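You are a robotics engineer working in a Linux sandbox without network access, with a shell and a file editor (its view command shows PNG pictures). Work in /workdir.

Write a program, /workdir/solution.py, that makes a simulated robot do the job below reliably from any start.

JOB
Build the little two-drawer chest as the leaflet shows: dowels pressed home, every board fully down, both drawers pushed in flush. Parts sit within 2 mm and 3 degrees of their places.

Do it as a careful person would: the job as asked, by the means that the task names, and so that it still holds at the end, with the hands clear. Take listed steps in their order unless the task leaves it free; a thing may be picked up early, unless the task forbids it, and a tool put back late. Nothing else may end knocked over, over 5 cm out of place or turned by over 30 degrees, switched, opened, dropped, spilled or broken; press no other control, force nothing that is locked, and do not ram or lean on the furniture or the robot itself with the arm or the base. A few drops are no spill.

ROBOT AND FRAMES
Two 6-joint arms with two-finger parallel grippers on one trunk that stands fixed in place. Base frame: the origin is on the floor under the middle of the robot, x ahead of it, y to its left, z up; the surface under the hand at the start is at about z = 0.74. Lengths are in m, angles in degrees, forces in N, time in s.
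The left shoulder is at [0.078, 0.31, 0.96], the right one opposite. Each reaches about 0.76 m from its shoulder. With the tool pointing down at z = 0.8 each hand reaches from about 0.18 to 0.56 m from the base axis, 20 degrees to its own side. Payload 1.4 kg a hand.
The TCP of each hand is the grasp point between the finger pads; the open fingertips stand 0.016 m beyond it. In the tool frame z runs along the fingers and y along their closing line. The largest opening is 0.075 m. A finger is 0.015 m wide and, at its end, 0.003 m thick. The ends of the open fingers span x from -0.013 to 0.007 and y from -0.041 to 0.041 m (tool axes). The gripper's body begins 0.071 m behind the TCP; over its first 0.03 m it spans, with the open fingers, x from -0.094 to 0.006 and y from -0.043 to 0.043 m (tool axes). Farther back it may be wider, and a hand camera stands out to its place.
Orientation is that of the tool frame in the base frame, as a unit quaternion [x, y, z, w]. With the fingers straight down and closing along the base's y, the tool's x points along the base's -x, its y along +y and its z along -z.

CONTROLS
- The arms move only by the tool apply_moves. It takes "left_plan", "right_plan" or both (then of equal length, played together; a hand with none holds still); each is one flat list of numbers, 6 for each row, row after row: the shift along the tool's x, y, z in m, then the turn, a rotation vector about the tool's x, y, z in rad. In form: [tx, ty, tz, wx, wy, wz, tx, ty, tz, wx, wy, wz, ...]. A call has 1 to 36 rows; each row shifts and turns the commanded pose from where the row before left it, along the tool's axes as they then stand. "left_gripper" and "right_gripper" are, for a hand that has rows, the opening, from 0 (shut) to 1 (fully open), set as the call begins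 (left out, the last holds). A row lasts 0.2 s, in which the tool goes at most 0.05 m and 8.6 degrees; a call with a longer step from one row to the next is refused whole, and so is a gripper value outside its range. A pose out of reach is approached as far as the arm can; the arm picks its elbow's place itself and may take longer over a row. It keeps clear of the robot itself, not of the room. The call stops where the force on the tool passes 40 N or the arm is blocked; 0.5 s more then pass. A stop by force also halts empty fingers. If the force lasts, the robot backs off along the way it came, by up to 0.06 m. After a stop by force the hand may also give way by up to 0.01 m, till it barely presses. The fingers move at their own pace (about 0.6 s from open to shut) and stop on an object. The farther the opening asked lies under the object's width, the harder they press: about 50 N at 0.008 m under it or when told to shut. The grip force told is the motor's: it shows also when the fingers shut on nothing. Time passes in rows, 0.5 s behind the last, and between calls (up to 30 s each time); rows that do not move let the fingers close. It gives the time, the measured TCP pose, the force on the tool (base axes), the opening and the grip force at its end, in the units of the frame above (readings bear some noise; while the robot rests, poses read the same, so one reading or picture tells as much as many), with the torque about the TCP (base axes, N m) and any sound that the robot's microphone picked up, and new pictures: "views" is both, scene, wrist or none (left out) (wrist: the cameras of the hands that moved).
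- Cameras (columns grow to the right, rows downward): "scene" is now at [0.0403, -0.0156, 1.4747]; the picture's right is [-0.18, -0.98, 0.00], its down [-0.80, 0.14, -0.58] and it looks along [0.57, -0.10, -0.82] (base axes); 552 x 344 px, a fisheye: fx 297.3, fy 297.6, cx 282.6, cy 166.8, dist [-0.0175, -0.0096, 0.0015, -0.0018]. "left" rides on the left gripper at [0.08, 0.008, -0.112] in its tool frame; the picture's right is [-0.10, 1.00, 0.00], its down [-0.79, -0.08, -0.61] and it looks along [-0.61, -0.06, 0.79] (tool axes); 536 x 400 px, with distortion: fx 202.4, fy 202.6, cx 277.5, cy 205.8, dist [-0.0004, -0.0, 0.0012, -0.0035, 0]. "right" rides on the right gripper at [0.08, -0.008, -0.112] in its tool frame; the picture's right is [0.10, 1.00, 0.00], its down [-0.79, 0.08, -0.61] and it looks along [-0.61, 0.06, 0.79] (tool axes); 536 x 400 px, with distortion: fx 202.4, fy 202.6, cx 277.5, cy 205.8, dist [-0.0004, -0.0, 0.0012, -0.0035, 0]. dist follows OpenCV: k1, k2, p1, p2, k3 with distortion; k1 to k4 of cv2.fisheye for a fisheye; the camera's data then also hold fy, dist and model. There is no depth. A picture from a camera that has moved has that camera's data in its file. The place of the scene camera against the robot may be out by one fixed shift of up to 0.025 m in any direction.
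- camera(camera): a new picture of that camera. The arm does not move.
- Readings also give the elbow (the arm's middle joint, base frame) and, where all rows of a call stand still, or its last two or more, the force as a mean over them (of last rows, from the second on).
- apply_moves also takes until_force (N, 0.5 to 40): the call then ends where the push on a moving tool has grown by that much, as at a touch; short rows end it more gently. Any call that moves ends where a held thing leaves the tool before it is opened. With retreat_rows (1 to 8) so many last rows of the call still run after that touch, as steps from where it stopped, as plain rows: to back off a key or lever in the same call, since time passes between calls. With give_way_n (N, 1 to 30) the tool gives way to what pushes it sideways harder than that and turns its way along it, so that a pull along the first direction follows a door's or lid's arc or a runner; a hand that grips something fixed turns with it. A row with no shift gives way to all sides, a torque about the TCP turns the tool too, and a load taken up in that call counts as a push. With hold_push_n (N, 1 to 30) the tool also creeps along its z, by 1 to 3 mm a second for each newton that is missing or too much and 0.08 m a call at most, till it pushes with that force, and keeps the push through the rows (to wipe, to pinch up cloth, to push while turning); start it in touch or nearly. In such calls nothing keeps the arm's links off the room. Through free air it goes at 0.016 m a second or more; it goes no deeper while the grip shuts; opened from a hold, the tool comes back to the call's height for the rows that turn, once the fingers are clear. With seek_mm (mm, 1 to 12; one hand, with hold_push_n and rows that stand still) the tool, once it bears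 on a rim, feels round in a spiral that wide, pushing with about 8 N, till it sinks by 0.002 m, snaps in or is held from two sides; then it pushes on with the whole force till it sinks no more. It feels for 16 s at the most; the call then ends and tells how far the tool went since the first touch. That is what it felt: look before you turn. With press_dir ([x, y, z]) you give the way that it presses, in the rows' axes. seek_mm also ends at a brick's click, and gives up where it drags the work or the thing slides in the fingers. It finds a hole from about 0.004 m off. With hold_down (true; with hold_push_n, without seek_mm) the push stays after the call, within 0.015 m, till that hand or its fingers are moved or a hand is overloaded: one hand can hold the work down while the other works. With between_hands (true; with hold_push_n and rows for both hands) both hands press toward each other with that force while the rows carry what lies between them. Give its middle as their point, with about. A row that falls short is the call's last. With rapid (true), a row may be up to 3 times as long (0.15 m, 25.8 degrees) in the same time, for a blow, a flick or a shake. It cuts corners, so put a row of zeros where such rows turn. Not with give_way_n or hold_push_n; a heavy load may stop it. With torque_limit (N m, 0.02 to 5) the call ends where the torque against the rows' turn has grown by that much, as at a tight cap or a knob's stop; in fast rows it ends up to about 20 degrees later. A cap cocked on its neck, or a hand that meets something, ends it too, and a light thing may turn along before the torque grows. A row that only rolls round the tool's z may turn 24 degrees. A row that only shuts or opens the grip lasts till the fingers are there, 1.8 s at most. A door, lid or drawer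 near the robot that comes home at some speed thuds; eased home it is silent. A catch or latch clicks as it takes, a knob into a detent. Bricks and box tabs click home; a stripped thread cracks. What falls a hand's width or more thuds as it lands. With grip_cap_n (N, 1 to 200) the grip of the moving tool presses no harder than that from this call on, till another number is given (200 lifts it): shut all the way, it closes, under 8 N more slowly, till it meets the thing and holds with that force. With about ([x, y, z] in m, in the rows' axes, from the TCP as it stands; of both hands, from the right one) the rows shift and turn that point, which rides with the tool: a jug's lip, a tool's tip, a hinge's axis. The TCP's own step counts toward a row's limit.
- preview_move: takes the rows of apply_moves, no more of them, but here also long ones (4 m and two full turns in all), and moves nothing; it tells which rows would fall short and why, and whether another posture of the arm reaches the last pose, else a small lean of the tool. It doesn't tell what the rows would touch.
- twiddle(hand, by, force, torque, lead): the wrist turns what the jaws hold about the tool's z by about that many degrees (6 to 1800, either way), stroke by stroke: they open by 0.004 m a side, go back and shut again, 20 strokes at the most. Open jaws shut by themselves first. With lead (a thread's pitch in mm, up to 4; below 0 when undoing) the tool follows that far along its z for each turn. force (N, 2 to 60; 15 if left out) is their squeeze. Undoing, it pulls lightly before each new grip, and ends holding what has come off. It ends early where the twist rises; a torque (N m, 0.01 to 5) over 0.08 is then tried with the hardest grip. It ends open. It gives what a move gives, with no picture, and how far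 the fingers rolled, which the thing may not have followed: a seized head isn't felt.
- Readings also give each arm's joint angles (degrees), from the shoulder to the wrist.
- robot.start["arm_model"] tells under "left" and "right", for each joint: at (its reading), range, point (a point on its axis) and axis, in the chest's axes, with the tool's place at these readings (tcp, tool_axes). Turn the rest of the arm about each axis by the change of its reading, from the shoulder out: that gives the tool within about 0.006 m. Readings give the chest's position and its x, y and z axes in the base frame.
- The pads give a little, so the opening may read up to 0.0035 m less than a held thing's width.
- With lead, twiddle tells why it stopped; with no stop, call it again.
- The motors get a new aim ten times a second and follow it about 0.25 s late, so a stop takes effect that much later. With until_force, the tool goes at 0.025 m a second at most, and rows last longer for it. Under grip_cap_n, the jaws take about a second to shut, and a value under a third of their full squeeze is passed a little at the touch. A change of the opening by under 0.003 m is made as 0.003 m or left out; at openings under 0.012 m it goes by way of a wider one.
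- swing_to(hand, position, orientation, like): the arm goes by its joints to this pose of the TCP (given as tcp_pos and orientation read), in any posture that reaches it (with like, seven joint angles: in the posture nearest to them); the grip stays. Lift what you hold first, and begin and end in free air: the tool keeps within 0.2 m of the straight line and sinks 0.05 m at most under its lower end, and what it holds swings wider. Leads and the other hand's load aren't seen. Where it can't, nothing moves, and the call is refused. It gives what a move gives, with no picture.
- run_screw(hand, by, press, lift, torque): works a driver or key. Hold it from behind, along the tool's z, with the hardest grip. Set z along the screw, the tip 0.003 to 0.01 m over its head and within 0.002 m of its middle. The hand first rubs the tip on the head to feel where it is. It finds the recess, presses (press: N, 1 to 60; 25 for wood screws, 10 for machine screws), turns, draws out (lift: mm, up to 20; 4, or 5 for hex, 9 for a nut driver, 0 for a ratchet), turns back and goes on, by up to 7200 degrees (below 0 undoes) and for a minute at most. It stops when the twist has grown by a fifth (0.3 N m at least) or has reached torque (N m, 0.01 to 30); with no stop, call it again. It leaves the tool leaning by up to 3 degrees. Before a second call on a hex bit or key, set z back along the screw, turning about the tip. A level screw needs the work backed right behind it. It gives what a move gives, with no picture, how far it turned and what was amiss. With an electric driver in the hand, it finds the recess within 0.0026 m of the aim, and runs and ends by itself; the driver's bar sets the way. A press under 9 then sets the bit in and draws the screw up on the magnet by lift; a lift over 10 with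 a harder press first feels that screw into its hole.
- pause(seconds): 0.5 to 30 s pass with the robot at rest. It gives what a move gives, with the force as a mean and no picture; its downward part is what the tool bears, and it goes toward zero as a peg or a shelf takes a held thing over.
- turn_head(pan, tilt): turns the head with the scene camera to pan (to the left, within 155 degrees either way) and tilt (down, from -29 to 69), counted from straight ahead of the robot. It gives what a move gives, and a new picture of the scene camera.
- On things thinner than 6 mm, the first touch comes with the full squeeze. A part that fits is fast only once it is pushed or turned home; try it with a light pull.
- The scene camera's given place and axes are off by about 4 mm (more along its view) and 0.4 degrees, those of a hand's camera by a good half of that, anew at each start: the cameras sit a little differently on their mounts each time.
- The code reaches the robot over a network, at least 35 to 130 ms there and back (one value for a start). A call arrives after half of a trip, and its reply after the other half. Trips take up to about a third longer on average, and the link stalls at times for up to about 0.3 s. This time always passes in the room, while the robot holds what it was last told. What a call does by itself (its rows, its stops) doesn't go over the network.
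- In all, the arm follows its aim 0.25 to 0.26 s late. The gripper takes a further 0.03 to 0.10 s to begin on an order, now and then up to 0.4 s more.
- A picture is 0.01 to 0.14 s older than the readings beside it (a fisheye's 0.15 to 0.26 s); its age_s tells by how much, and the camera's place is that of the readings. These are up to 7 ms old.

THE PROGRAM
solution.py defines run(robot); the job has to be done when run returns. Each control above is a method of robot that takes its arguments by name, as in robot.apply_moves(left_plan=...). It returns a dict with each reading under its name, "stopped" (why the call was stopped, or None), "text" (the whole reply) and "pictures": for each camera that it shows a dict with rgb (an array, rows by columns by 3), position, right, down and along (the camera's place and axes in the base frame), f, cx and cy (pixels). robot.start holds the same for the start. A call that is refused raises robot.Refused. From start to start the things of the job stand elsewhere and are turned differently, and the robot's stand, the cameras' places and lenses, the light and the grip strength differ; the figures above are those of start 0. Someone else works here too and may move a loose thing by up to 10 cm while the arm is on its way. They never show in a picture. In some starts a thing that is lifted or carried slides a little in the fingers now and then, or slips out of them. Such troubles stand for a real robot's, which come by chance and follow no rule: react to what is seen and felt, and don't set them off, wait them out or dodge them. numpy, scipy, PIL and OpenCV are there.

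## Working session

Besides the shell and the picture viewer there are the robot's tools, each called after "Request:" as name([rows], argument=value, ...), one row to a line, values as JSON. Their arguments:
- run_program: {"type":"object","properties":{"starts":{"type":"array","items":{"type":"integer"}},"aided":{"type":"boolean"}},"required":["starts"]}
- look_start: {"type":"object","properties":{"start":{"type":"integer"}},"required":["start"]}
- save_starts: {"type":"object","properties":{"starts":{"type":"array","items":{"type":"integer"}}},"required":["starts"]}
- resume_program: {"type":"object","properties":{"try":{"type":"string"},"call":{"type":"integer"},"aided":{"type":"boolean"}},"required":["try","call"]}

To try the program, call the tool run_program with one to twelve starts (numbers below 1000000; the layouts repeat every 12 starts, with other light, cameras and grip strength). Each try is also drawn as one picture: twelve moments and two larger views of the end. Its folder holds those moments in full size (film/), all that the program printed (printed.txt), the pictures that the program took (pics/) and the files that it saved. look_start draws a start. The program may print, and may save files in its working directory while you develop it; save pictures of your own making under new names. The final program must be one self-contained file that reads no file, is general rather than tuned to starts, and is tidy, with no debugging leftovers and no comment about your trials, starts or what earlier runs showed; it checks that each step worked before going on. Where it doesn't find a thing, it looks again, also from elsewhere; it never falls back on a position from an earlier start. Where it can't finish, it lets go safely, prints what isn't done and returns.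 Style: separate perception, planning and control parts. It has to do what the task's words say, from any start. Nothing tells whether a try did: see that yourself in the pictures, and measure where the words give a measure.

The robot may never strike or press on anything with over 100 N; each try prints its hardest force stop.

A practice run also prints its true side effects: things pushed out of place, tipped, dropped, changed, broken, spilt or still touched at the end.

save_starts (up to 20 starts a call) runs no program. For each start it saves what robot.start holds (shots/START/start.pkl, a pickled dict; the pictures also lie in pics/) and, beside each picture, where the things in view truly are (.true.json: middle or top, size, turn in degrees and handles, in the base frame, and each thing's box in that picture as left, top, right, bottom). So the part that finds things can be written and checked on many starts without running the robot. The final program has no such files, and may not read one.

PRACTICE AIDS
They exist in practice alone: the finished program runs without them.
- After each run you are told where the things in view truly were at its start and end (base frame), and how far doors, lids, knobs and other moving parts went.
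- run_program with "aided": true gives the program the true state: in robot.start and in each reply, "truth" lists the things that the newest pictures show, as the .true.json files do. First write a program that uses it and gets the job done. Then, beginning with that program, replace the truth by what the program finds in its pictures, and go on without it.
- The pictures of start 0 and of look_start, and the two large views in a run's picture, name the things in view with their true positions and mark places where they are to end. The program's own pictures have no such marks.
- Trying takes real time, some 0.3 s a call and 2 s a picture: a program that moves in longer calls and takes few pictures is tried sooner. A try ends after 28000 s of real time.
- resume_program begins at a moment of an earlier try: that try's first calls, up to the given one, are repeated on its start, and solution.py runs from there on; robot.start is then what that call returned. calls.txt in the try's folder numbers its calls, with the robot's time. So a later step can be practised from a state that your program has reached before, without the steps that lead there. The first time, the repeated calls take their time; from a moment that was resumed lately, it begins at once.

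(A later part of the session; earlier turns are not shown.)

Request:
run_program(starts=[1020,1021,1022,1023,1024,1025,1026,1027,1028,1029,1030,1031], aided=false)

```text
start 1020: the program ran to its end; ended at 1917 s after 994 calls; force stops 0; side effects: none; picture: runs/055_start1020/film.png
truly, at the start (base frame, m): chest plinth middle [0.62, 0.015, 0.757], turned -90.0 degrees; chest side middle [0.535, 0.294, 0.791], turned -90.0 degrees; chest partition middle [0.528, 0.2, 0.791], turned -90.0 degrees; chest side middle [0.535, 0.247, 0.791], turned -90.0 degrees; hardboard back middle [0.535, 0.337, 0.786], turned 0.0 degrees; chest top middle [0.435, 0.015, 0.794], turned -90.0 degrees; trinket drawer middle [0.451, -0.265, 0.785], turned -90.0 degrees; trinket drawer middle [0.623, -0.265, 0.785], turned -90.0 degrees; fluted dowel middle [0.51, -0.143, 0.753], turned 88.0 degrees; fluted dowel middle [0.46, -0.189, 0.753], turned 73.0 degrees; fluted dowel middle [0.709, -0.186, 0.753], turned 15.0 degrees; fluted dowel middle [0.67, -0.185, 0.753], turned -4.0 degrees; fluted dowel middle [0.737, -0.125, 0.744], turned 5.0 degrees; fluted dowel middle [0.534, -0.136, 0.753], turned 57.0 degrees; blue work board middle [0.535, 0.015, 0.757], turned -90.0 degrees
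truly, at the end (base frame, m): chest plinth middle [0.618, 0.018, 0.757], turned -90.0 degrees; chest side middle [0.618, 0.146, 0.808], turned -90.0 degrees; chest partition middle [0.612, 0.018, 0.808], turned -89.0 degrees; chest side middle [0.618, -0.11, 0.808], turned -90.0 degrees; chest top middle [0.618, 0.018, 0.861], turned -90.0 degrees; trinket drawer middle [0.601, 0.081, 0.802], turned -89.0 degrees; trinket drawer middle [0.599, -0.046, 0.802], turned -89.0 degrees; folded teal t-shirt middle [0.56, -0.483, 0.771], turned -89.0 degrees; purple t-shirt middle [0.579, 0.558, 0.773], its own corners (two of the hem, then the upper outer ends) [[0.601, 0.501, 0.741], [0.554, 0.551, 0.741], [0.589, 0.663, 0.744], [0.615, 0.586, 0.741]], the middle of its top edge [0.609, 0.57, 0.802], 18% lying open; folded teal t-shirt middle [0.569, -0.478, 0.75], turned -91.0 degrees
Trying again: stopped in row 6 (right hand): the held thing left the tool
Trying again: stopped in row 10 (left hand): the held thing left the tool
Trying again: stopped in row 4 (right hand): the held thing left the tool

start 1021: the program ran to its end; ended at 1947 s after 958 calls; force stops 0; side effects: none; picture: runs/055_start1021/film.png
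truly, at the start (base frame, m): chest plinth middle [0.585, 0.1, 0.757], turned -90.0 degrees; chest side middle [0.5, 0.379, 0.791], turned -90.0 degrees; chest partition middle [0.493, 0.285, 0.791], turned -90.0 degrees; chest side middle [0.5, 0.332, 0.791], turned -90.0 degrees; hardboard back middle [0.5, 0.422, 0.786], turned 0.0 degrees; chest top middle [0.4, 0.1, 0.794], turned -90.0 degrees; trinket drawer middle [0.415, -0.18, 0.785], turned -90.0 degrees; trinket drawer middle [0.56, -0.184, 0.785], turned 174.0 degrees; fluted dowel middle [0.445, -0.107, 0.753], turned 38.0 degrees; fluted dowel middle [0.377, -0.053, 0.753], turned 71.0 degrees; fluted dowel middle [0.698, 0.02, 0.744], turned 135.0 degrees; fluted dowel middle [0.385, -0.107, 0.753], turned -83.0 degrees; blue work board middle [0.5, 0.1, 0.757], turned -90.0 degrees; folded teal t-shirt middle [0.51, -0.433, 0.771], turned -89.0 degrees; folded teal t-shirt middle [0.518, -0.428, 0.75], turned -91.0 degrees
truly, at the end (base frame, m): chest plinth middle [0.586, 0.097, 0.757], turned -91.0 degrees; chest side middle [0.587, 0.224, 0.808], turned -91.0 degrees; chest partition middle [0.579, 0.097, 0.808], turned -90.0 degrees; chest side middle [0.584, -0.031, 0.808], turned -91.0 degrees; chest top middle [0.585, 0.096, 0.861], turned -91.0 degrees; trinket drawer middle [0.568, 0.161, 0.802], turned -90.0 degrees; trinket drawer middle [0.567, 0.033, 0.802], turned -90.0 degrees; folded teal t-shirt middle [0.51, -0.433, 0.771], turned -89.0 degrees; purple t-shirt middle [0.529, 0.608, 0.773], its own corners (two of the hem, then the upper outer ends) [[0.551, 0.551, 0.741], [0.504, 0.601, 0.741], [0.539, 0.713, 0.744], [0.565, 0.636, 0.741]], the middle of its top edge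 [0.559, 0.62, 0.802], 18% lying open; folded teal t-shirt middle [0.518, -0.428, 0.75], turned -91.0 degrees

start 1022: the program ran to its end; ended at 2613 s after 1288 calls; force stops 0; side effects: none; picture: runs/055_start1022/film.png
truly, at the start (base frame, m): chest plinth middle [0.585, 0.2, 0.757], turned -90.0 degrees; chest side middle [0.5, 0.479, 0.791], turned -90.0 degrees; chest partition middle [0.493, 0.385, 0.791], turned -90.0 degrees; chest side middle [0.5, 0.432, 0.791], turned -90.0 degrees; hardboard back middle [0.5, 0.522, 0.786], turned 0.0 degrees; chest top middle [0.4, 0.2, 0.794], turned -90.0 degrees; trinket drawer middle [0.394, -0.1, 0.785], turned -7.0 degrees; trinket drawer middle [0.587, -0.08, 0.785], turned -90.0 degrees; fluted dowel middle [0.48, 0.022, 0.767], turned -76.0 degrees; fluted dowel middle [0.437, -0.002, 0.753], turned 68.0 degrees; fluted dowel middle [0.58, 0.053, 0.753], turned 52.0 degrees; blue work board middle [0.5, 0.2, 0.757], turned -90.0 degrees; folded teal t-shirt middle [0.51, -0.333, 0.771], turned -89.0 degrees; folded teal t-shirt middle [0.518, -0.328, 0.75], turned -91.0 degrees
truly, at the end (base frame, m): chest plinth middle [0.59, 0.202, 0.757], turned -89.0 degrees; chest side middle [0.588, 0.33, 0.808], turned -89.0 degrees; chest partition middle [0.584, 0.202, 0.808], turned -89.0 degrees; chest side middle [0.592, 0.074, 0.808], turned -89.0 degrees; chest top middle [0.59, 0.202, 0.861], turned -89.0 degrees; trinket drawer middle [0.57, 0.266, 0.802], turned -88.0 degrees; trinket drawer middle [0.572, 0.138, 0.802], turned -90.0 degrees; purple t-shirt middle [0.529, 0.707, 0.773], its own corners (two of the hem, then the upper outer ends) [[0.551, 0.651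, 0.741], [0.504, 0.701, 0.741], [0.54, 0.813, 0.744], [0.565, 0.735, 0.741]], the middle of its top edge [0.559, 0.72, 0.802], 18% lying open; folded teal t-shirt middle [0.51, -0.333, 0.771], turned -89.0 degrees; folded teal t-shirt middle [0.518, -0.328, 0.75], turned -91.0 degrees; blue work board middle [0.504, 0.199, 0.757], turned -90.0 degrees
Trying again: stopped in row 22 (left hand): the held thing left the tool
Trying again: the right fingers have missed their hold
Trying again: the right hand finds no free way
Trying again: the left fingers have missed their hold
Trying again: stopped in row 6 (left hand): the held thing left the tool
Trying again: the back has not found its grooves
Trying again: the back has not found its grooves

start 1023: the program ran to its end; ended at 1666 s after 836 calls; force stops 0; side effects: none; picture: runs/055_start1023/film.png
truly, at the start (base frame, m): chest plinth middle [0.6, 0.041, 0.757], turned -90.0 degrees; chest side middle [0.516, 0.32, 0.791], turned -90.0 degrees; chest partition middle [0.509, 0.226, 0.791], turned -90.0 degrees; chest side middle [0.516, 0.273, 0.791], turned -90.0 degrees; hardboard back middle [0.516, 0.363, 0.786], turned 0.0 degrees; chest top middle [0.415, 0.041, 0.794], turned -90.0 degrees; trinket drawer middle [0.447, -0.275, 0.785], turned -91.0 degrees; trinket drawer middle [0.601, -0.239, 0.785], turned -90.0 degrees; fluted dowel middle [0.508, -0.168, 0.753], turned -148.0 degrees; fluted dowel middle [0.457, -0.179, 0.753], turned -43.0 degrees; fluted dowel middle [0.396, -0.113, 0.753], turned 98.0 degrees; blue work board middle [0.515, 0.041, 0.757], turned -90.0 degrees; folded teal t-shirt middle [0.51, -0.483, 0.771], turned -89.0 degrees; folded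 teal t-shirt middle [0.519, -0.478, 0.75], turned -91.0 degrees
truly, at the end (base frame, m): chest plinth middle [0.604, 0.04, 0.757], turned -91.0 degrees; chest side middle [0.605, 0.168, 0.808], turned -91.0 degrees; chest partition middle [0.597, 0.04, 0.808], turned -90.0 degrees; chest side middle [0.603, -0.088, 0.808], turned -90.0 degrees; chest top middle [0.604, 0.04, 0.861], turned -90.0 degrees; trinket drawer middle [0.584, -0.024, 0.802], turned -89.0 degrees; trinket drawer middle [0.587, 0.104, 0.802], turned -91.0 degrees; folded teal t-shirt middle [0.51, -0.483, 0.771], turned -89.0 degrees; purple t-shirt middle [0.529, 0.558, 0.773], its own corners (two of the hem, then the upper outer ends) [[0.551, 0.501, 0.741], [0.504, 0.551, 0.741], [0.539, 0.663, 0.744], [0.565, 0.586, 0.741]], the middle of its top edge [0.559, 0.57, 0.802], 18% lying open; folded teal t-shirt middle [0.519, -0.478, 0.75], turned -91.0 degrees

start 1024: the program ran to its end; ended at 2312 s after 1142 calls; force stops 0; side effects: none; picture: runs/055_start1024/film.png
truly, at the start (base frame, m): chest plinth middle [0.584, 0.198, 0.757], turned -89.0 degrees; chest side middle [0.493, 0.475, 0.791], turned -89.0 degrees; chest partition middle [0.488, 0.381, 0.791], turned -89.0 degrees; chest side middle [0.494, 0.428, 0.791], turned -89.0 degrees; hardboard back middle [0.492, 0.518, 0.786], turned 1.0 degrees; chest top middle [0.399, 0.194, 0.794], turned -89.0 degrees; trinket drawer middle [0.377, -0.116, 0.785], turned -76.0 degrees; trinket drawer middle [0.542, -0.086, 0.785], turned 17.0 degrees; fluted dowel middle [0.437, -0.013, 0.753], turned 87.0 degrees; fluted dowel middle [0.398, -0.015, 0.753], turned -171.0 degrees; fluted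 dowel middle [0.474, 0.041, 0.753], turned 84.0 degrees; fluted dowel middle [0.702, 0.057, 0.744], turned -166.0 degrees; blue work board middle [0.499, 0.196, 0.757], turned -89.0 degrees; folded teal t-shirt middle [0.51, -0.333, 0.771], turned -89.0 degrees; folded teal t-shirt middle [0.518, -0.328, 0.75], turned -91.0 degrees
truly, at the end (base frame, m): chest plinth middle [0.579, 0.198, 0.757], turned -89.0 degrees; chest side middle [0.577, 0.326, 0.808], turned -89.0 degrees; chest partition middle [0.573, 0.198, 0.808], turned -89.0 degrees; chest side middle [0.582, 0.07, 0.808], turned -89.0 degrees; chest top middle [0.579, 0.198, 0.861], turned -89.0 degrees; trinket drawer middle [0.563, 0.134, 0.802], turned -89.0 degrees; trinket drawer middle [0.56, 0.261, 0.802], turned -88.0 degrees; purple t-shirt middle [0.529, 0.708, 0.773], its own corners (two of the hem, then the upper outer ends) [[0.551, 0.651, 0.741], [0.504, 0.701, 0.741], [0.539, 0.813, 0.744], [0.565, 0.736, 0.741]], the middle of its top edge [0.559, 0.72, 0.802], 18% lying open; folded teal t-shirt middle [0.51, -0.333, 0.771], turned -89.0 degrees; folded teal t-shirt middle [0.518, -0.328, 0.75], turned -91.0 degrees; blue work board middle [0.493, 0.196, 0.757], turned -89.0 degrees
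Trying again: the right fingers have missed their hold
Trying again: the drawer has caught on its way in

start 1025: the program ran to its end; ended at 2048 s after 1020 calls; force stops 0; side effects: none; picture: runs/055_start1025/film.png
truly, at the start (base frame, m): chest plinth middle [0.597, 0.155, 0.757], turned -91.0 degrees; chest side middle [0.518, 0.436, 0.791], turned -91.0 degrees; chest partition middle [0.51, 0.342, 0.791], turned -91.0 degrees; chest side middle [0.517, 0.389, 0.791], turned -91.0 degrees; hardboard back middle [0.519, 0.479, 0.786], turned -1.0 degrees; chest top middle [0.412, 0.159, 0.794], turned -91.0 degrees; trinket drawer middle [0.421, -0.121, 0.785], turned -91.0 degrees; trinket drawer middle [0.613, -0.173, 0.785], turned -96.0 degrees; fluted dowel middle [0.408, -0.019, 0.767], turned -91.0 degrees; fluted dowel middle [0.487, -0.048, 0.753], turned 76.0 degrees; fluted dowel middle [0.585, -0.045, 0.753], turned 76.0 degrees; fluted dowel middle [0.497, 0.025, 0.753], turned 10.0 degrees; fluted dowel middle [0.688, 0.011, 0.753], turned 151.0 degrees; blue work board middle [0.512, 0.157, 0.757], turned -91.0 degrees; folded teal t-shirt middle [0.51, -0.383, 0.771], turned -89.0 degrees
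truly, at the end (base frame, m): chest plinth middle [0.59, 0.153, 0.757], turned -91.0 degrees; chest side middle [0.593, 0.281, 0.808], turned -92.0 degrees; chest partition middle [0.584, 0.153, 0.808], turned -92.0 degrees; chest side middle [0.587, 0.026, 0.808], turned -92.0 degrees; chest top middle [0.59, 0.153, 0.861], turned -91.0 degrees; trinket drawer middle [0.572, 0.218, 0.802], turned -93.0 degrees; trinket drawer middle [0.569, 0.09, 0.802], turned -93.0 degrees; folded teal t-shirt middle [0.51, -0.383, 0.771], turned -89.0 degrees; purple t-shirt middle [0.529, 0.657, 0.773], its own corners (two of the hem, then the upper outer ends) [[0.551, 0.601, 0.741], [0.504, 0.651, 0.741], [0.54, 0.763, 0.744], [0.565, 0.685, 0.741]], the middle of its top edge [0.559, 0.67, 0.802], 18% lying open; folded teal t-shirt middle [0.518, -0.378, 0.75], turned -91.0 degrees
Trying again: the right fingers have missed their hold
Trying again: the top is not fully down

start 1026: the program ran to its end; ended at 1873 s after 955 calls; force stops 0; side effects: none; picture: runs/055_start1026/film.png
truly, at the start (base frame, m): chest plinth middle [0.588, -0.048, 0.757], turned -92.0 degrees; chest side middle [0.512, 0.234, 0.791], turned -92.0 degrees; chest partition middle [0.503, 0.14, 0.791], turned -92.0 degrees; chest side middle [0.511, 0.187, 0.791], turned -92.0 degrees; hardboard back middle [0.514, 0.277, 0.786], turned -2.0 degrees; chest top middle [0.403, -0.041, 0.794], turned -92.0 degrees; trinket drawer middle [0.401, -0.335, 0.785], turned -156.0 degrees; trinket drawer middle [0.58, -0.328, 0.785], turned -92.0 degrees; fluted dowel middle [0.42, -0.194, 0.753], turned 112.0 degrees; fluted dowel middle [0.537, -0.196, 0.753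], turned 50.0 degrees; fluted dowel middle [0.682, -0.267, 0.75], turned -33.0 degrees; purple t-shirt middle [0.529, 0.457, 0.773], its own corners (two of the hem, then the upper outer ends) [[0.551, 0.401, 0.741], [0.504, 0.451, 0.741], [0.54, 0.563, 0.744], [0.565, 0.485, 0.741]], the middle of its top edge [0.559, 0.47, 0.802], 18% lying open; blue work board middle [0.503, -0.045, 0.757], turned -92.0 degrees; folded teal t-shirt middle [0.51, -0.583, 0.771], turned -89.0 degrees; folded teal t-shirt middle [0.518, -0.578, 0.75], turned -91.0 degrees
truly, at the end (base frame, m): chest plinth middle [0.586, -0.045, 0.757], turned -91.0 degrees; chest side middle [0.589, 0.082, 0.808], turned -92.0 degrees; chest partition middle [0.579, -0.046, 0.808], turned -91.0 degrees; chest side middle [0.582, -0.173, 0.808], turned -91.0 degrees; chest top middle [0.585, -0.046, 0.861], turned -91.0 degrees; trinket drawer middle [0.568, 0.019, 0.802], turned -93.0 degrees; trinket drawer middle [0.564, -0.109, 0.802], turned -90.0 degrees; folded teal t-shirt middle [0.51, -0.583, 0.771], turned -89.0 degrees; purple t-shirt middle [0.529, 0.457, 0.773], its own corners (two of the hem, then the upper outer ends) [[0.551, 0.401, 0.741], [0.504, 0.451, 0.741], [0.54, 0.563, 0.744], [0.565, 0.485, 0.741]], the middle of its top edge [0.559, 0.47, 0.802], 18% lying open; folded teal t-shirt middle [0.518, -0.578, 0.75], turned -91.0 degrees
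Trying again: the left hand does not reach

start 1027: the program ran to its end; ended at 2176 s after 1127 calls; force stops 0; side effects: none; picture: runs/055_start1027/film.png
truly, at the start (base frame, m): chest plinth middle [0.571, 0.168, 0.757], turned -89.0 degrees; chest side middle [0.482, 0.446, 0.791], turned -89.0 degrees; chest partition middle [0.477, 0.352, 0.791], turned -89.0 degrees; chest side middle [0.483, 0.399, 0.791], turned -89.0 degrees; hardboard back middle [0.482, 0.489, 0.786], turned 1.0 degrees; chest top middle [0.386, 0.166, 0.794], turned -89.0 degrees; trinket drawer middle [0.404, -0.114, 0.785], turned -89.0 degrees; trinket drawer middle [0.607, -0.119, 0.785], turned -146.0 degrees; fluted dowel middle [0.395, -0.045, 0.753], turned 62.0 degrees; fluted dowel middle [0.483, 0.054, 0.753], turned 76.0 degrees; fluted dowel middle [0.436, 0.008, 0.753], turned -91.0 degrees; fluted dowel middle [0.678, 0.117, 0.744], turned 14.0 degrees; fluted dowel middle [0.416, -0.034, 0.753], turned 76.0 degrees; blue work board middle [0.486, 0.167, 0.757], turned -89.0 degrees; folded teal t-shirt middle [0.51, -0.383, 0.771], turned -89.0 degrees; folded teal t-shirt middle [0.518, -0.378, 0.75], turned -91.0 degrees
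truly, at the end (base frame, m): chest plinth middle [0.568, 0.169, 0.757], turned -89.0 degrees; chest side middle [0.567, 0.297, 0.808], turned -89.0 degrees; chest partition middle [0.562, 0.169, 0.808], turned -89.0 degrees; chest side middle [0.57, 0.041, 0.808], turned -89.0 degrees; chest top middle [0.568, 0.169, 0.861], turned -89.0 degrees; trinket drawer middle [0.55, 0.232, 0.802], turned -90.0 degrees; trinket drawer middle [0.55, 0.104, 0.802], turned -88.0 degrees; folded teal t-shirt middle [0.51, -0.383, 0.771], turned -89.0 degrees; purple t-shirt middle [0.529, 0.658, 0.773], its own corners (two of the hem, then the upper outer ends) [[0.551, 0.601, 0.741], [0.504, 0.651, 0.741], [0.539, 0.763, 0.744], [0.565, 0.686, 0.741]], the middle of its top edge [0.559, 0.67, 0.802], 18% lying open; folded teal t-shirt middle [0.518, -0.378, 0.75], turned -91.0 degrees; blue work board middle [0.483, 0.168, 0.757], turned -89.0 degrees
Trying again: stopped in row 7 (left hand): the held thing left the tool
Trying again: the back has not found its grooves
Trying again: the back has not found its grooves

start 1028: the program ran to its end; ended at 1730 s after 895 calls; force stops 0; side effects: none; picture: runs/055_start1028/film.png
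truly, at the start (base frame, m): chest plinth middle [0.6, -0.011, 0.757], turned -91.0 degrees; chest side middle [0.521, 0.269, 0.791], turned -91.0 degrees; chest partition middle [0.512, 0.175, 0.791], turned -91.0 degrees; chest side middle [0.52, 0.222, 0.791], turned -91.0 degrees; hardboard back middle [0.521, 0.312, 0.786], turned -1.0 degrees; chest top middle [0.415, -0.008, 0.794], turned -91.0 degrees; trinket drawer middle [0.425, -0.288, 0.785], turned -91.0 degrees; trinket drawer middle [0.568, -0.29, 0.785], turned 178.0 degrees; fluted dowel middle [0.504, -0.115, 0.753], turned 95.0 degrees; fluted dowel middle [0.429, -0.216, 0.753], turned 95.0 degrees; blue work board middle [0.515, -0.01, 0.757], turned -91.0 degrees; folded teal t-shirt middle [0.51, -0.533, 0.771], turned -89.0 degrees; folded teal t-shirt middle [0.519, -0.528, 0.75], turned -91.0 degrees
truly, at the end (base frame, m): chest plinth middle [0.602, -0.012, 0.757], turned -92.0 degrees; chest side middle [0.605, 0.116, 0.808], turned -92.0 degrees; chest partition middle [0.595, -0.012, 0.808], turned -92.0 degrees; chest side middle [0.598, -0.14, 0.808], turned -92.0 degrees; chest top middle [0.601, -0.012, 0.861], turned -92.0 degrees; trinket drawer middle [0.586, 0.052, 0.802], turned -92.0 degrees; trinket drawer middle [0.58, -0.075, 0.802], turned -93.0 degrees; folded teal t-shirt middle [0.51, -0.533, 0.771], turned -89.0 degrees; purple t-shirt middle [0.529, 0.508, 0.773], its own corners (two of the hem, then the upper outer ends) [[0.551, 0.451, 0.741], [0.504, 0.501, 0.741], [0.539, 0.613, 0.744], [0.565, 0.536, 0.741]], the middle of its top edge [0.559, 0.52, 0.802], 18% lying open; folded teal t-shirt middle [0.519, -0.528, 0.75], turned -91.0 degrees

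start 1029: the program ran to its end; ended at 1937 s after 977 calls; force stops 0; side effects: none; picture: runs/055_start1029/film.png
truly, at the start (base frame, m): chest plinth middle [0.585, 0.1, 0.757], turned -90.0 degrees; chest side middle [0.5, 0.379, 0.791], turned -90.0 degrees; chest partition middle [0.493, 0.285, 0.791], turned -90.0 degrees; chest side middle [0.5, 0.332, 0.791], turned -90.0 degrees; hardboard back middle [0.5, 0.422, 0.786], turned 0.0 degrees; chest top middle [0.4, 0.1, 0.794], turned -90.0 degrees; trinket drawer middle [0.415, -0.18, 0.785], turned -90.0 degrees; trinket drawer middle [0.582, -0.2, 0.785], turned 78.0 degrees; fluted dowel middle [0.442, -0.048, 0.753], turned -50.0 degrees; fluted dowel middle [0.478, -0.049, 0.753], turned 87.0 degrees; fluted dowel middle [0.585, -0.056, 0.753], turned 99.0 degrees; fluted dowel middle [0.522, -0.103, 0.753], turned 95.0 degrees; blue work board middle [0.5, 0.1, 0.757], turned -90.0 degrees; folded teal t-shirt middle [0.51, -0.433, 0.771], turned -89.0 degrees; folded teal t-shirt middle [0.518, -0.428, 0.75], turned -91.0 degrees
truly, at the end (base frame, m): chest plinth middle [0.583, 0.099, 0.757], turned -90.0 degrees; chest side middle [0.583, 0.227, 0.808], turned -90.0 degrees; chest partition middle [0.576, 0.099, 0.808], turned -90.0 degrees; chest side middle [0.583, -0.028, 0.808], turned -90.0 degrees; chest top middle [0.582, 0.1, 0.861], turned -90.0 degrees; trinket drawer middle [0.565, 0.164, 0.802], turned -91.0 degrees; trinket drawer middle [0.565, 0.036, 0.802], turned -90.0 degrees; folded teal t-shirt middle [0.51, -0.433, 0.771], turned -89.0 degrees; purple t-shirt middle [0.529, 0.608, 0.773], its own corners (two of the hem, then the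 upper outer ends) [[0.551, 0.551, 0.741], [0.504, 0.601, 0.741], [0.539, 0.713, 0.744], [0.565, 0.636, 0.741]], the middle of its top edge [0.559, 0.62, 0.802], 18% lying open; folded teal t-shirt middle [0.518, -0.428, 0.75], turned -91.0 degrees
Trying again: stopped in row 7 (right hand): the held thing left the tool
Trying again: the drawer is not where it was

start 1030: the program ran to its end; ended at 1197 s after 593 calls; force stops 0; side effects: none; picture: runs/055_start1030/film.png
truly, at the start (base frame, m): chest plinth middle [0.585, -0.05, 0.757], turned -90.0 degrees; chest side middle [0.5, 0.229, 0.791], turned -90.0 degrees; chest partition middle [0.493, 0.135, 0.791], turned -90.0 degrees; chest side middle [0.5, 0.182, 0.791], turned -90.0 degrees; hardboard back middle [0.5, 0.272, 0.786], turned 0.0 degrees; chest top middle [0.4, -0.05, 0.794], turned -90.0 degrees; trinket drawer middle [0.397, -0.354, 0.785], turned -157.0 degrees; trinket drawer middle [0.687, -0.346, 0.785], turned -104.0 degrees; fluted dowel middle [0.416, -0.201, 0.753], turned -71.0 degrees; fluted dowel middle [0.44, -0.228, 0.767], turned -90.0 degrees; fluted dowel middle [0.557, -0.292, 0.753], turned -79.0 degrees; fluted dowel middle [0.707, -0.133, 0.744], turned -21.0 degrees; purple t-shirt middle [0.529, 0.457, 0.773], its own corners (two of the hem, then the upper outer ends) [[0.551, 0.401, 0.741], [0.504, 0.451, 0.741], [0.54, 0.563, 0.744], [0.565, 0.485, 0.741]], the middle of its top edge [0.559, 0.47, 0.802], 18% lying open; folded teal t-shirt middle [0.51, -0.583, 0.771], turned -89.0 degrees; folded teal t-shirt middle [0.518, -0.578, 0.75], turned -91.0 degrees
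truly, at the end (base frame, m): chest plinth middle [0.582, -0.053, 0.757], turned -90.0 degrees; chest side middle [0.495, 0.225, 0.791], turned -90.0 degrees; chest partition middle [0.489, 0.131, 0.791], turned -90.0 degrees; chest side middle [0.495, 0.178, 0.791], turned -90.0 degrees; hardboard back middle [0.494, 0.268, 0.786], turned 0.0 degrees; chest top middle [0.397, -0.054, 0.794], turned -90.0 degrees; trinket drawer middle [0.418, -0.327, 0.785], turned -155.0 degrees; trinket drawer middle [0.695, -0.347, 0.784], turned -106.0 degrees; fluted dowel middle [0.399, -0.184, 0.753], turned -75.0 degrees; fluted dowel middle [0.541, -0.181, 0.77], turned 163.0 degrees; fluted dowel middle [0.613, -0.18, 0.77], turned -44.0 degrees; fluted dowel middle [0.612, -0.053, 0.77], turned 6.0 degrees; folded teal t-shirt middle [0.51, -0.583, 0.771], turned -89.0 degrees; purple t-shirt middle [0.529, 0.457, 0.773], its own corners (two of the hem, then the upper outer ends) [[0.551, 0.401, 0.741], [0.504, 0.451, 0.741], [0.54, 0.563, 0.744], [0.565, 0.485, 0.741]], the middle of its top edge [0.559, 0.47, 0.802], 18% lying open; folded teal t-shirt middle [0.518, -0.578, 0.75], turned -91.0 degrees
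Trying again: no loose dowel can be taken
Trying again: no loose dowel can be taken
Trying again: no loose dowel can be taken
Trying again: no loose dowel can be taken
Trying again: no loose dowel can be taken
Trying again: no loose dowel can be taken
Trying again: no loose dowel can be taken
Trying again: no loose dowel can be taken
Trying again: no loose dowel can be taken
Trying again: no loose dowel can be taken
Trying again: no loose dowel can be taken
Trying again: no loose dowel can be taken
Trying again: no loose dowel can be taken
Trying again: no loose dowel can be taken
Trying again: no loose dowel can be taken
Trying again: no loose dowel can be taken
Trying again: no loose dowel can be taken
Trying again: no loose dowel can be taken
Trying again: no loose dowel can be taken
Trying again: no loose dowel can be taken
Trying again: no loose dowel can be taken
Trying again: no loose dowel can be taken
Trying again: no loose dowel can be taken
Trying again: no loose dowel can be taken
Stopped: no loose dowel can be taken.  Not done: the dowels, the partition and the sides, the back, the top, the drawers
Trying again: stopped in row 10 (left hand): the arm was blocked

start 1031: the program ran to its end; ended at 2236 s after 1095 calls; force stops 0; side effects: none; picture: runs/055_start1031/film.png
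truly, at the start (base frame, m): chest plinth middle [0.635, -0.05, 0.757], turned -90.0 degrees; chest side middle [0.55, 0.229, 0.791], turned -90.0 degrees; chest partition middle [0.543, 0.135, 0.791], turned -90.0 degrees; chest side middle [0.55, 0.182, 0.791], turned -90.0 degrees; hardboard back middle [0.55, 0.272, 0.786], turned 0.0 degrees; chest top middle [0.45, -0.05, 0.794], turned -90.0 degrees; trinket drawer middle [0.424, -0.352, 0.785], turned -138.0 degrees; trinket drawer middle [0.642, -0.362, 0.785], turned -101.0 degrees; fluted dowel middle [0.552, -0.256, 0.753], turned 55.0 degrees; fluted dowel middle [0.703, -0.229, 0.753], turned -54.0 degrees; fluted dowel middle [0.45, -0.205, 0.753], turned 82.0 degrees; fluted dowel middle [0.743, -0.127, 0.744], turned 2.0 degrees; fluted dowel middle [0.556, -0.204, 0.753], turned 70.0 degrees; blue work board middle [0.55, -0.05, 0.757], turned -90.0 degrees; purple t-shirt middle [0.579, 0.457, 0.773], its own corners (two of the hem, then the upper outer ends) [[0.601, 0.401, 0.741], [0.554, 0.451, 0.741], [0.59, 0.563, 0.744], [0.615, 0.485, 0.741]], the middle of its top edge [0.609, 0.47, 0.802], 18% lying open
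truly, at the end (base frame, m): chest plinth middle [0.63, -0.051, 0.757], turned -90.0 degrees; chest side middle [0.63, 0.077, 0.808], turned -90.0 degrees; chest partition middle [0.624, -0.051, 0.808], turned -90.0 degrees; chest side middle [0.631, -0.179, 0.808], turned -90.0 degrees; chest top middle [0.63, -0.051, 0.861], turned -90.0 degrees; trinket drawer middle [0.612, 0.013, 0.802], turned -90.0 degrees; trinket drawer middle [0.611, -0.114, 0.802], turned -91.0 degrees; folded teal t-shirt middle [0.56, -0.583, 0.771], turned -89.0 degrees; purple t-shirt middle [0.579, 0.457, 0.773], its own corners (two of the hem, then the upper outer ends) [[0.601, 0.401, 0.741], [0.554, 0.451, 0.741], [0.59, 0.563, 0.744], [0.615, 0.485, 0.741]], the middle of its top edge [0.609, 0.47, 0.802], 18% lying open; folded teal t-shirt middle [0.568, -0.578, 0.75], turned -91.0 degrees
Trying again: the right fingers have missed their hold
```

```bash
cd /workdir; ls runs/055_start1030 runs/055_start1030/film; ls runs/055_start1030/pics | wc -l; ls runs/055_start1030/pics | grep png | tail -120 | tr '\n' ' '; cat dev/ends.py; cat dev/cr.py
```

```text
runs/055_start1030:
calls.txt
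film
film.png
pics
printed.txt
solution.py

runs/055_start1030/film:
00_0s.png
01_35s.png
02_88s.png
03_123s.png
04_182s.png
05_288s.png
06_401s.png
07_628s.png
08_740s.png
09_865s.png
10_1069s.png
11_1197s.png
452
290_left.png 295_left.png 298_left.png 302_left.png 304_left.png 307_right.png 309_left.png 309_right.png 313_left.png 313_right.png 316_left.png 316_right.png 320_left.png 320_right.png 324_left.png 324_right.png 329_left.png 329_right.png 330_left.png 330_right.png 334_left.png 334_right.png 336_left.png 336_right.png 343_left.png 343_right.png 347_right.png 352_right.png 355_right.png 360_right.png 364_right.png 367_right.png 372_right.png 375_left.png 380_left.png 385_left.png 390_left.png 392_left.png 394_left.png 394_right.png 398_left.png 398_right.png 401_left.png 401_right.png 403_left.png 403_right.png 408_left.png 408_right.png 411_right.png 412_right.png 415_right.png 417_right.png 424_right.png 427_right.png 429_right.png 431_right.png 436_right.png 440_right.png 444_scene.png 446_right.png 450_right.png 452_right.png 454_right.png 458_right.png 462_right.png 467_right.png 471_right.png 473_right.png 477_right.png 479_right.png 481_right.png 483_right.png 488_right.png 490_right.png 492_right.png 494_right.png 496_right.png 498_right.png 500_right.png 502_right.png 505_right.png 509_right.png 511_right.png 515_right.png 519_right.png 521_right.png 525_right.png 529_right.png 534_right.png 538_right.png 542_right.png 544_right.png 548_right.png 552_right.png 557_right.png 559_right.png 561_right.png 563_right.png 565_right.png 567_right.png 569_right.png 571_right.png 574_left.png 577_right.png 582_right.png 586_right.png 590_right.png 594_right.png 596_left.png 598_left.png 602_right.png 607_right.png 620_left.png 621_right.png 625_left.png 627_left.png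 631_right.png 634_right.png 647_left.png 648_right.png import sys,glob,pickle,re,numpy as np
for f in sorted(sum([glob.glob(f'/workdir/runs/{p}*/log.txt') for p in sys.argv[1:]],[])):
    t=open(f).read()
    if 'checkpoint <lambda>' not in t: continue
    L=pickle.load(open(f[:-3]+'pkl','rb'))
    dz=[eval(m)[2] for m in re.findall(r'== join dowel \(.*?\]\) \((\[.*?\]),',t)]
    est=[(eval(m[0])[0]+67.5,eval(m[1])[2]) for m in re.findall(r'== join drawer \((\[.*?\]), (\[.*?\])\)',t)]
    i0=int(re.findall(r'\[(\d+) \S+ checkpoint slide_drawers_in',t)[0])
    rows={}
    for c in L[i0:]:
        T=c[2].get('truth',[])
        g=lambda n:sorted([x['centre'] for x in T if n in x['name']],key=lambda c:c[1])
        pl,top,s,p,d=g('plinth'),g('chest top'),g('side'),g('partition'),g('drawer')
        if len(s)==2 and pl and top and len(d)==2:
            s=np.array(s); ey=s[1]-s[0]; ey/=np.linalg.norm(ey); ex=np.cross(ey,[0,0,1]); c0=np.mean([pl[0],top[0],s[0],s[1]],axis=0)
            rows[str((pl,d))]=[(np.array(x)-c0)@e*1000 for x in d for e in (ex,ey)]
    r=np.array(list(rows.values()))
    print(f[14:-8],'dowel z',[round(z) for z in dz],'est',np.round(est,1).tolist(),'true',len(r),(r.mean(axis=0)+[18.15,63.75,18.15,-63.75]).round(1) if len(r) else '', 'troubles',t.count('TROUBLE'))
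import sys,cv2,numpy as np
# usage: cr.py run cols scale name[:x,y,w,h]... : montage of overlays
run,cols,sc=sys.argv[1],int(sys.argv[2]),float(sys.argv[3]); ims=[]
import glob
for a in sys.argv[4:]:
    n,*c=a.split(':'); f=glob.glob(f'/workdir/runs/{run}/ov/{int(n.rstrip("lr")):04d}_{n[-1] if n[-1] in "lr" else "?"}.jpg')[0]; im=cv2.imread(f)
    if c: x,y,w,h=map(int,c[0].split(',')); im=im[y:y+h,x:x+w]
    im=cv2.resize(im,None,fx=sc,fy=sc,interpolation=cv2.INTER_AREA); cv2.putText(im,n,(5,im.shape[0]-6),0,0.5,(0,255,255),1); ims.append(im)
H=max(i.shape[0] for i in ims);W=max(i.shape[1] for i in ims)
ims=[cv2.copyMakeBorder(i,0,H-i.shape[0],0,W-i.shape[1],0) for i in ims]
while len(ims)%cols: ims.append(np.zeros_like(ims[0]))
cv2.imwrite('/tmp/a.png',np.vstack([np.hstack(ims[r:r+cols]) for r in range(0,len(ims),cols)]))
```

View /workdir/runs/055_start1030/film.png

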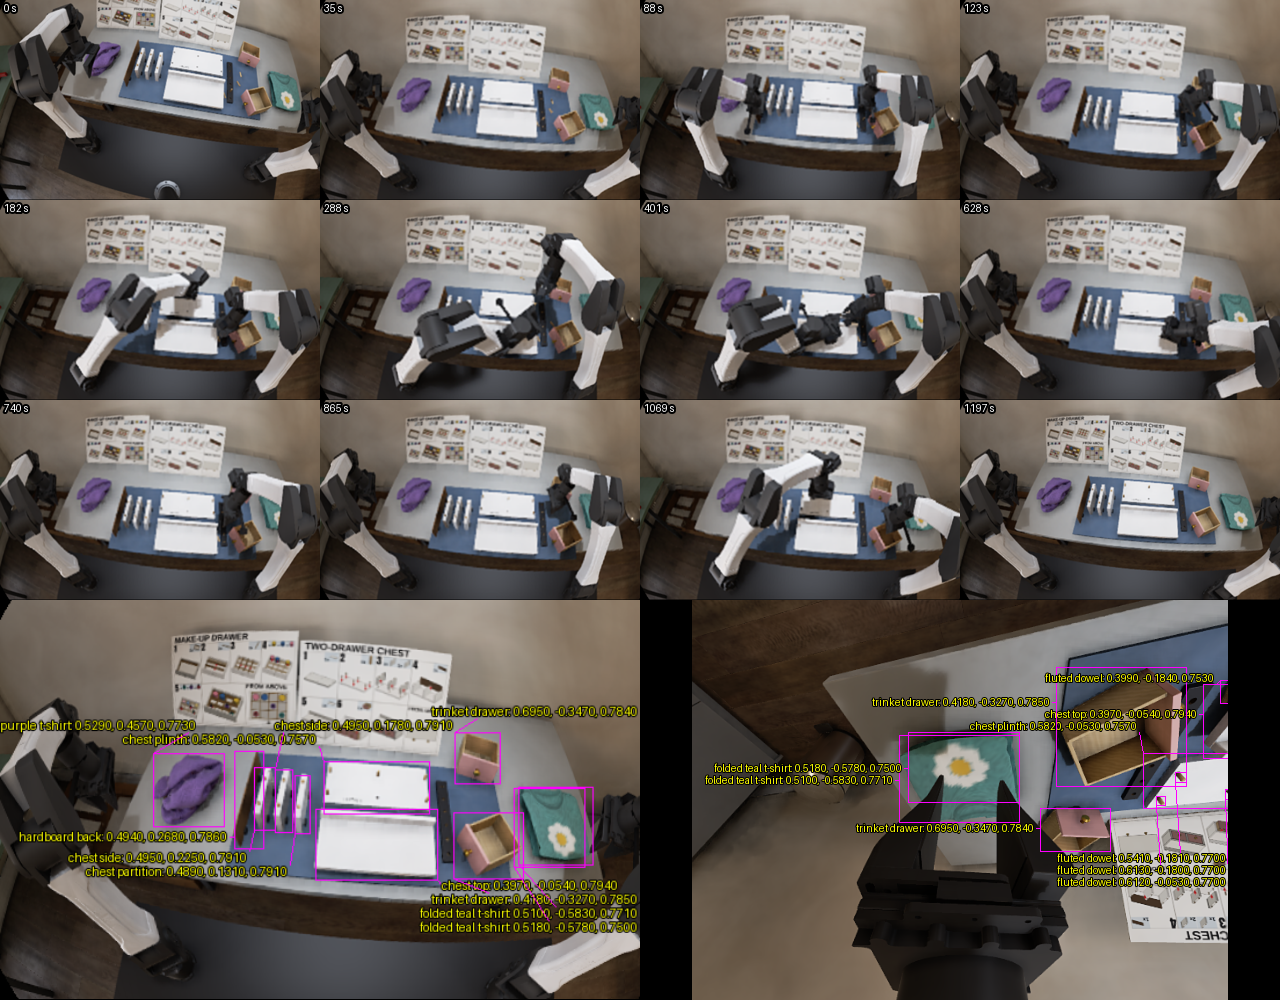

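```bash
cd /workdir; cat > dev/pm.py <<'E'
import sys,cv2,numpy as np,glob
run,cols,sc=sys.argv[1],int(sys.argv[2]),float(sys.argv[3]); ims=[]
for a in sys.argv[4:]:
    n,*c=a.split(':'); f=sorted(glob.glob(f'/workdir/runs/{run}/pics/{int(n.rstrip("lrs")):03d}_{n[-1] if n[-1] in "lrs" else "?"}*.png'))[0]; im=cv2.imread(f)
    if c: x,y,w,h=map(int,c[0].split(',')); im=im[y:y+h,x:x+w]
    im=cv2.resize(im,None,fx=sc,fy=sc,interpolation=cv2.INTER_AREA if sc<1 else cv2.INTER_CUBIC); cv2.putText(im,n,(5,im.shape[0]-6),0,0.5,(0,255,255),1); ims.append(im)
H=max(i.shape[0] for i in ims);W=max(i.shape[1] for i in ims)
ims=[cv2.copyMakeBorder(i,0,H-i.shape[0],0,W-i.shape[1],0) for i in ims]
while len(ims)%cols: ims.append(np.zeros_like(ims[0]))
cv2.imwrite('/tmp/a.png',np.vstack([np.hstack(ims[r:r+cols]) for r in range(0,len(ims),cols)]))
E
python3 dev/pm.py 055_start1030 4 0.62 347 352 355 360 364 367 372 411 412 415 417 424 427 429 431 436; grep -n "def asides" -A32 src/h_planner.py; grep -n "def make_top" -A12 src/b_kit.py; grep -n "def make_board" -A22 src/b_kit.py; sed -n 1,12p runs/055_start1030/calls.txt; ls runs/055_start1030/pics | head -12
```

```text
200:    def asides(self, part, point):
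201-        """Places, the nearest first, where a drawer or the loose top is out of a point's way, and grips to take it there."""
202-        if part is self.world.top:
203-            grips = TOP_GRIPS
204-            places = [pose((x, y, 0.025)) for x in (-0.13, -0.115, -0.1, -0.085) for y in np.arange(-0.05, 0.051, 0.01)]
205-        else:
206-            grips, places = DRAWER_GRIPS, drawer_places(0.012, heading(part.pose) + np.array([0, -20, 20, -45, 45]) * DEG)
207-        steps = np.array([step_between(part.pose, place) for place in places]) * [1, 1, 0, 0, 0, 0.06]
208-        gaps = Solids([part]).distance(apply(part.pose @ inverse(np.array(places)), point), 0.07)
209-        tried, lengths = [part.pose], np.linalg.norm(steps, axis=1)
210-        for place in self.vacant(part, [places[i] for i in np.argsort(lengths - 3 * gaps) if lengths[i] < 0.2]):
211-            if len(tried) <= 12 and min(np.linalg.norm((place - known)[:2, 3]) for known in tried) > 0.019:
212-                tried.append(place)
213-                choice = self.either(grips, [part.pose, place], [part])
214-                if choice.score > -5:
215-                    yield place, choice
216-
217-    def landing_level(self, part):
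218-        """The level on which a part comes to rest if it falls from where it is."""
219-        around, upright = Solids(self.things([part])), pose([*part.pose[:2, 3], 0], rot_z(heading(part.pose)))
220-        levels = np.arange(part.pose[2, 3], TABLE * MM, -MM)
221-        gaps = around.distance(apply(upright, part.shell()) + levels[:, None, None] * UP, 0.01).min(axis=1)
222-        return levels[np.argmax(gaps < 0)] if np.any(gaps < 0) else TABLE * MM
223-
224-    def handle(self, hand, moved):
225-        """The best hold on the work board for a hand that is to go along with it."""
226-        trunk, choices = Space([self.trunk()]), []
227-        for grips in map(copy.copy, HANDLES[hand]):
228-            ends = moved @ grips.tools
229-            grips.merits = grips.merits / 3 + self.ease(hand, ends) + safety(trunk.clearance(ends, grips.opening))
230-            choices.append(self.choose(hand, grips, [np.eye(4)]))
231-        return best_of(choices)
232-
124:def make_top():
125-    return Part('top', [(-67.4, 67.4, -134.8, 134.8, 0.3, 14.8, WHITE), (55.6, 67.4, -134.8, 134.8, 14.8, 40, WHITE)],
126-                at=pose((-0.1, 0, 0.025)))
127-
128-
129-def make_drawer(at):
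130-    """A drawer; its frame is at the middle of the front's lower edge, with x toward the back."""
131-    boxes = [(0, 7.8, -55.1, 55.1, 0.5, 72.8, PINK),
132-             (7.8, 116.5, -55.1, -50.2, 0, 62.8, WOOD), (7.8, 116.5, 50.2, 55.1, 0, 62.8, WOOD),
133-             (113.7, 118.7, -52.5, 52.5, 0, 62.8, WOOD), (7.8, 113.7, -50.2, 50.2, 0, 4.2, WOOD)]
134-    knob = turned([(-20, 5), (-16, 8.5), (-12, 4.5)])[:, ::-1] + [0, 0, 39]
135-    return Part('drawer', boxes, [(knob, WOOD)], [(-20, 0, -8.5, 8.5, 30.5, 47.5, WOOD)], at)
136-
81:def make_board():
82-    """The work board with all that is fixed to it: a dowel holder, rails and clips."""
83-    rails = [(*RAILS, y - 6, y + 6, 0, 25, BLACK) for y in (-70, 70)]
84-    clips = [(a * x - 8, a * x + 8, y + b * (half + 3) - 3, y + b * (half + 3) + 3, 0, 16, BLACK)
85-             for y, x, half in RACKS for a in (-1, 1) for b in (-1, 1)]
86-    boxes = [(-180, 180, -350.3, 350.3, -8, -0.7, BLUE), (-120, 120, -193.3, -163, 0.5, 11.3, BLACK)]
87-    return Part('work board', boxes, bulk=rails + clips)
88-
89-
90-class Chest(Part):
91-    """The plinth with all that has come home on it; its frame is under the plinth's middle."""
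92-
93-    def __init__(self):
94-        holes = [(turned([(PLINTH_TOP, 4.2)], x, y), BLACK) for x, y in HOLES]
95-        super().__init__('chest', [(-67.4, 67.4, -134.8, 134.8, 2.5, 16.8, WHITE)], holes, at=pose((0.085, 0, 0)))
96-
97-    def join(self, part, place):
98-        """Makes a part a piece of the chest, at a place in its frame."""
99-        boxes, bulk = ([(*np.sort(apply(place, [lo, hi]), axis=0), colour) for lo, hi, colour in group]
100-                       for group in (part.boxes, part.bulk))
101-        bare = [(points, colour) for points, colour in self.rounds
102-                if not any(np.all((lo < points.mean(axis=0)) & (points.mean(axis=0) < hi)) for lo, hi, _ in boxes + bulk)]
103-        self.rounds = bare + [(apply(place, points), colour) for points, colour in part.rounds]
1 1.8 s apply_moves
2 2.9 s turn_head
3 9.7 s apply_moves
4 10.4 s apply_moves
5 12.3 s apply_moves
6 15.1 s apply_moves
7 15.9 s apply_moves
8 20.6 s apply_moves
9 21.3 s apply_moves
10 25.4 s apply_moves
11 26.1 s apply_moves
12 29.4 s apply_moves
000_left.json
000_left.png
000_right.json
000_right.png
000_scene.json
000_scene.png
002_scene.json
002_scene.png
005_left.json
005_left.png
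006_left.json
006_left.png
```

View /tmp/a.png

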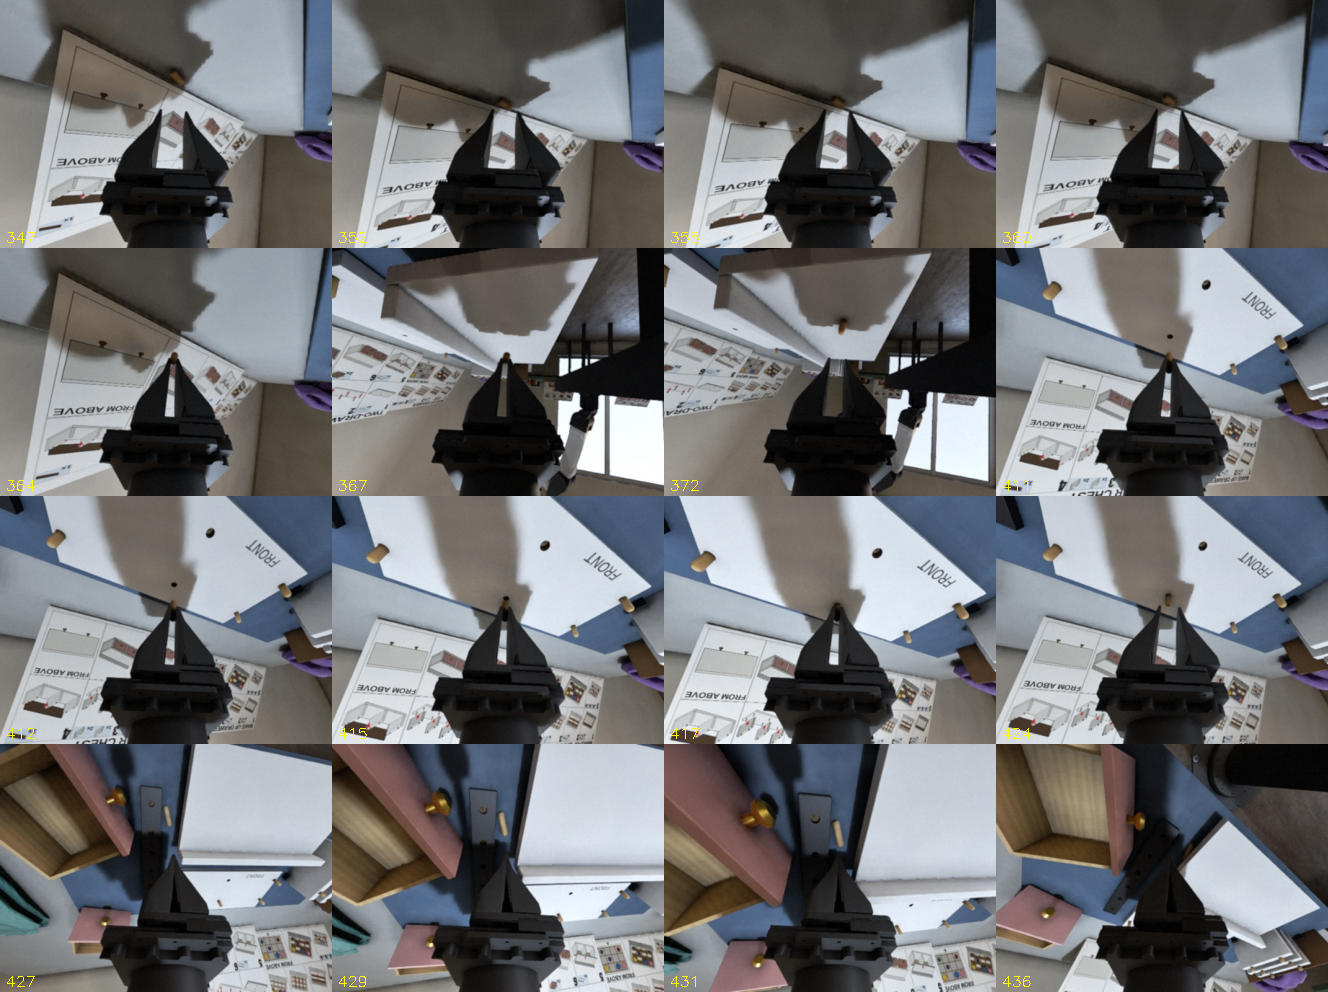

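```bash
cd /workdir; python3 dev/pm.py 055_start1030 4 0.62 440 446 450 452 454 458 462 467 471 473 477 479 481 483 488 490; cp /tmp/a.png /tmp/b.png;  python3 dev/pm.py 055_start1030 4 0.62 492 494 496 498 500 502 505 509 511 515 519 521 525 529 534 538
```

```text
(no output)
```

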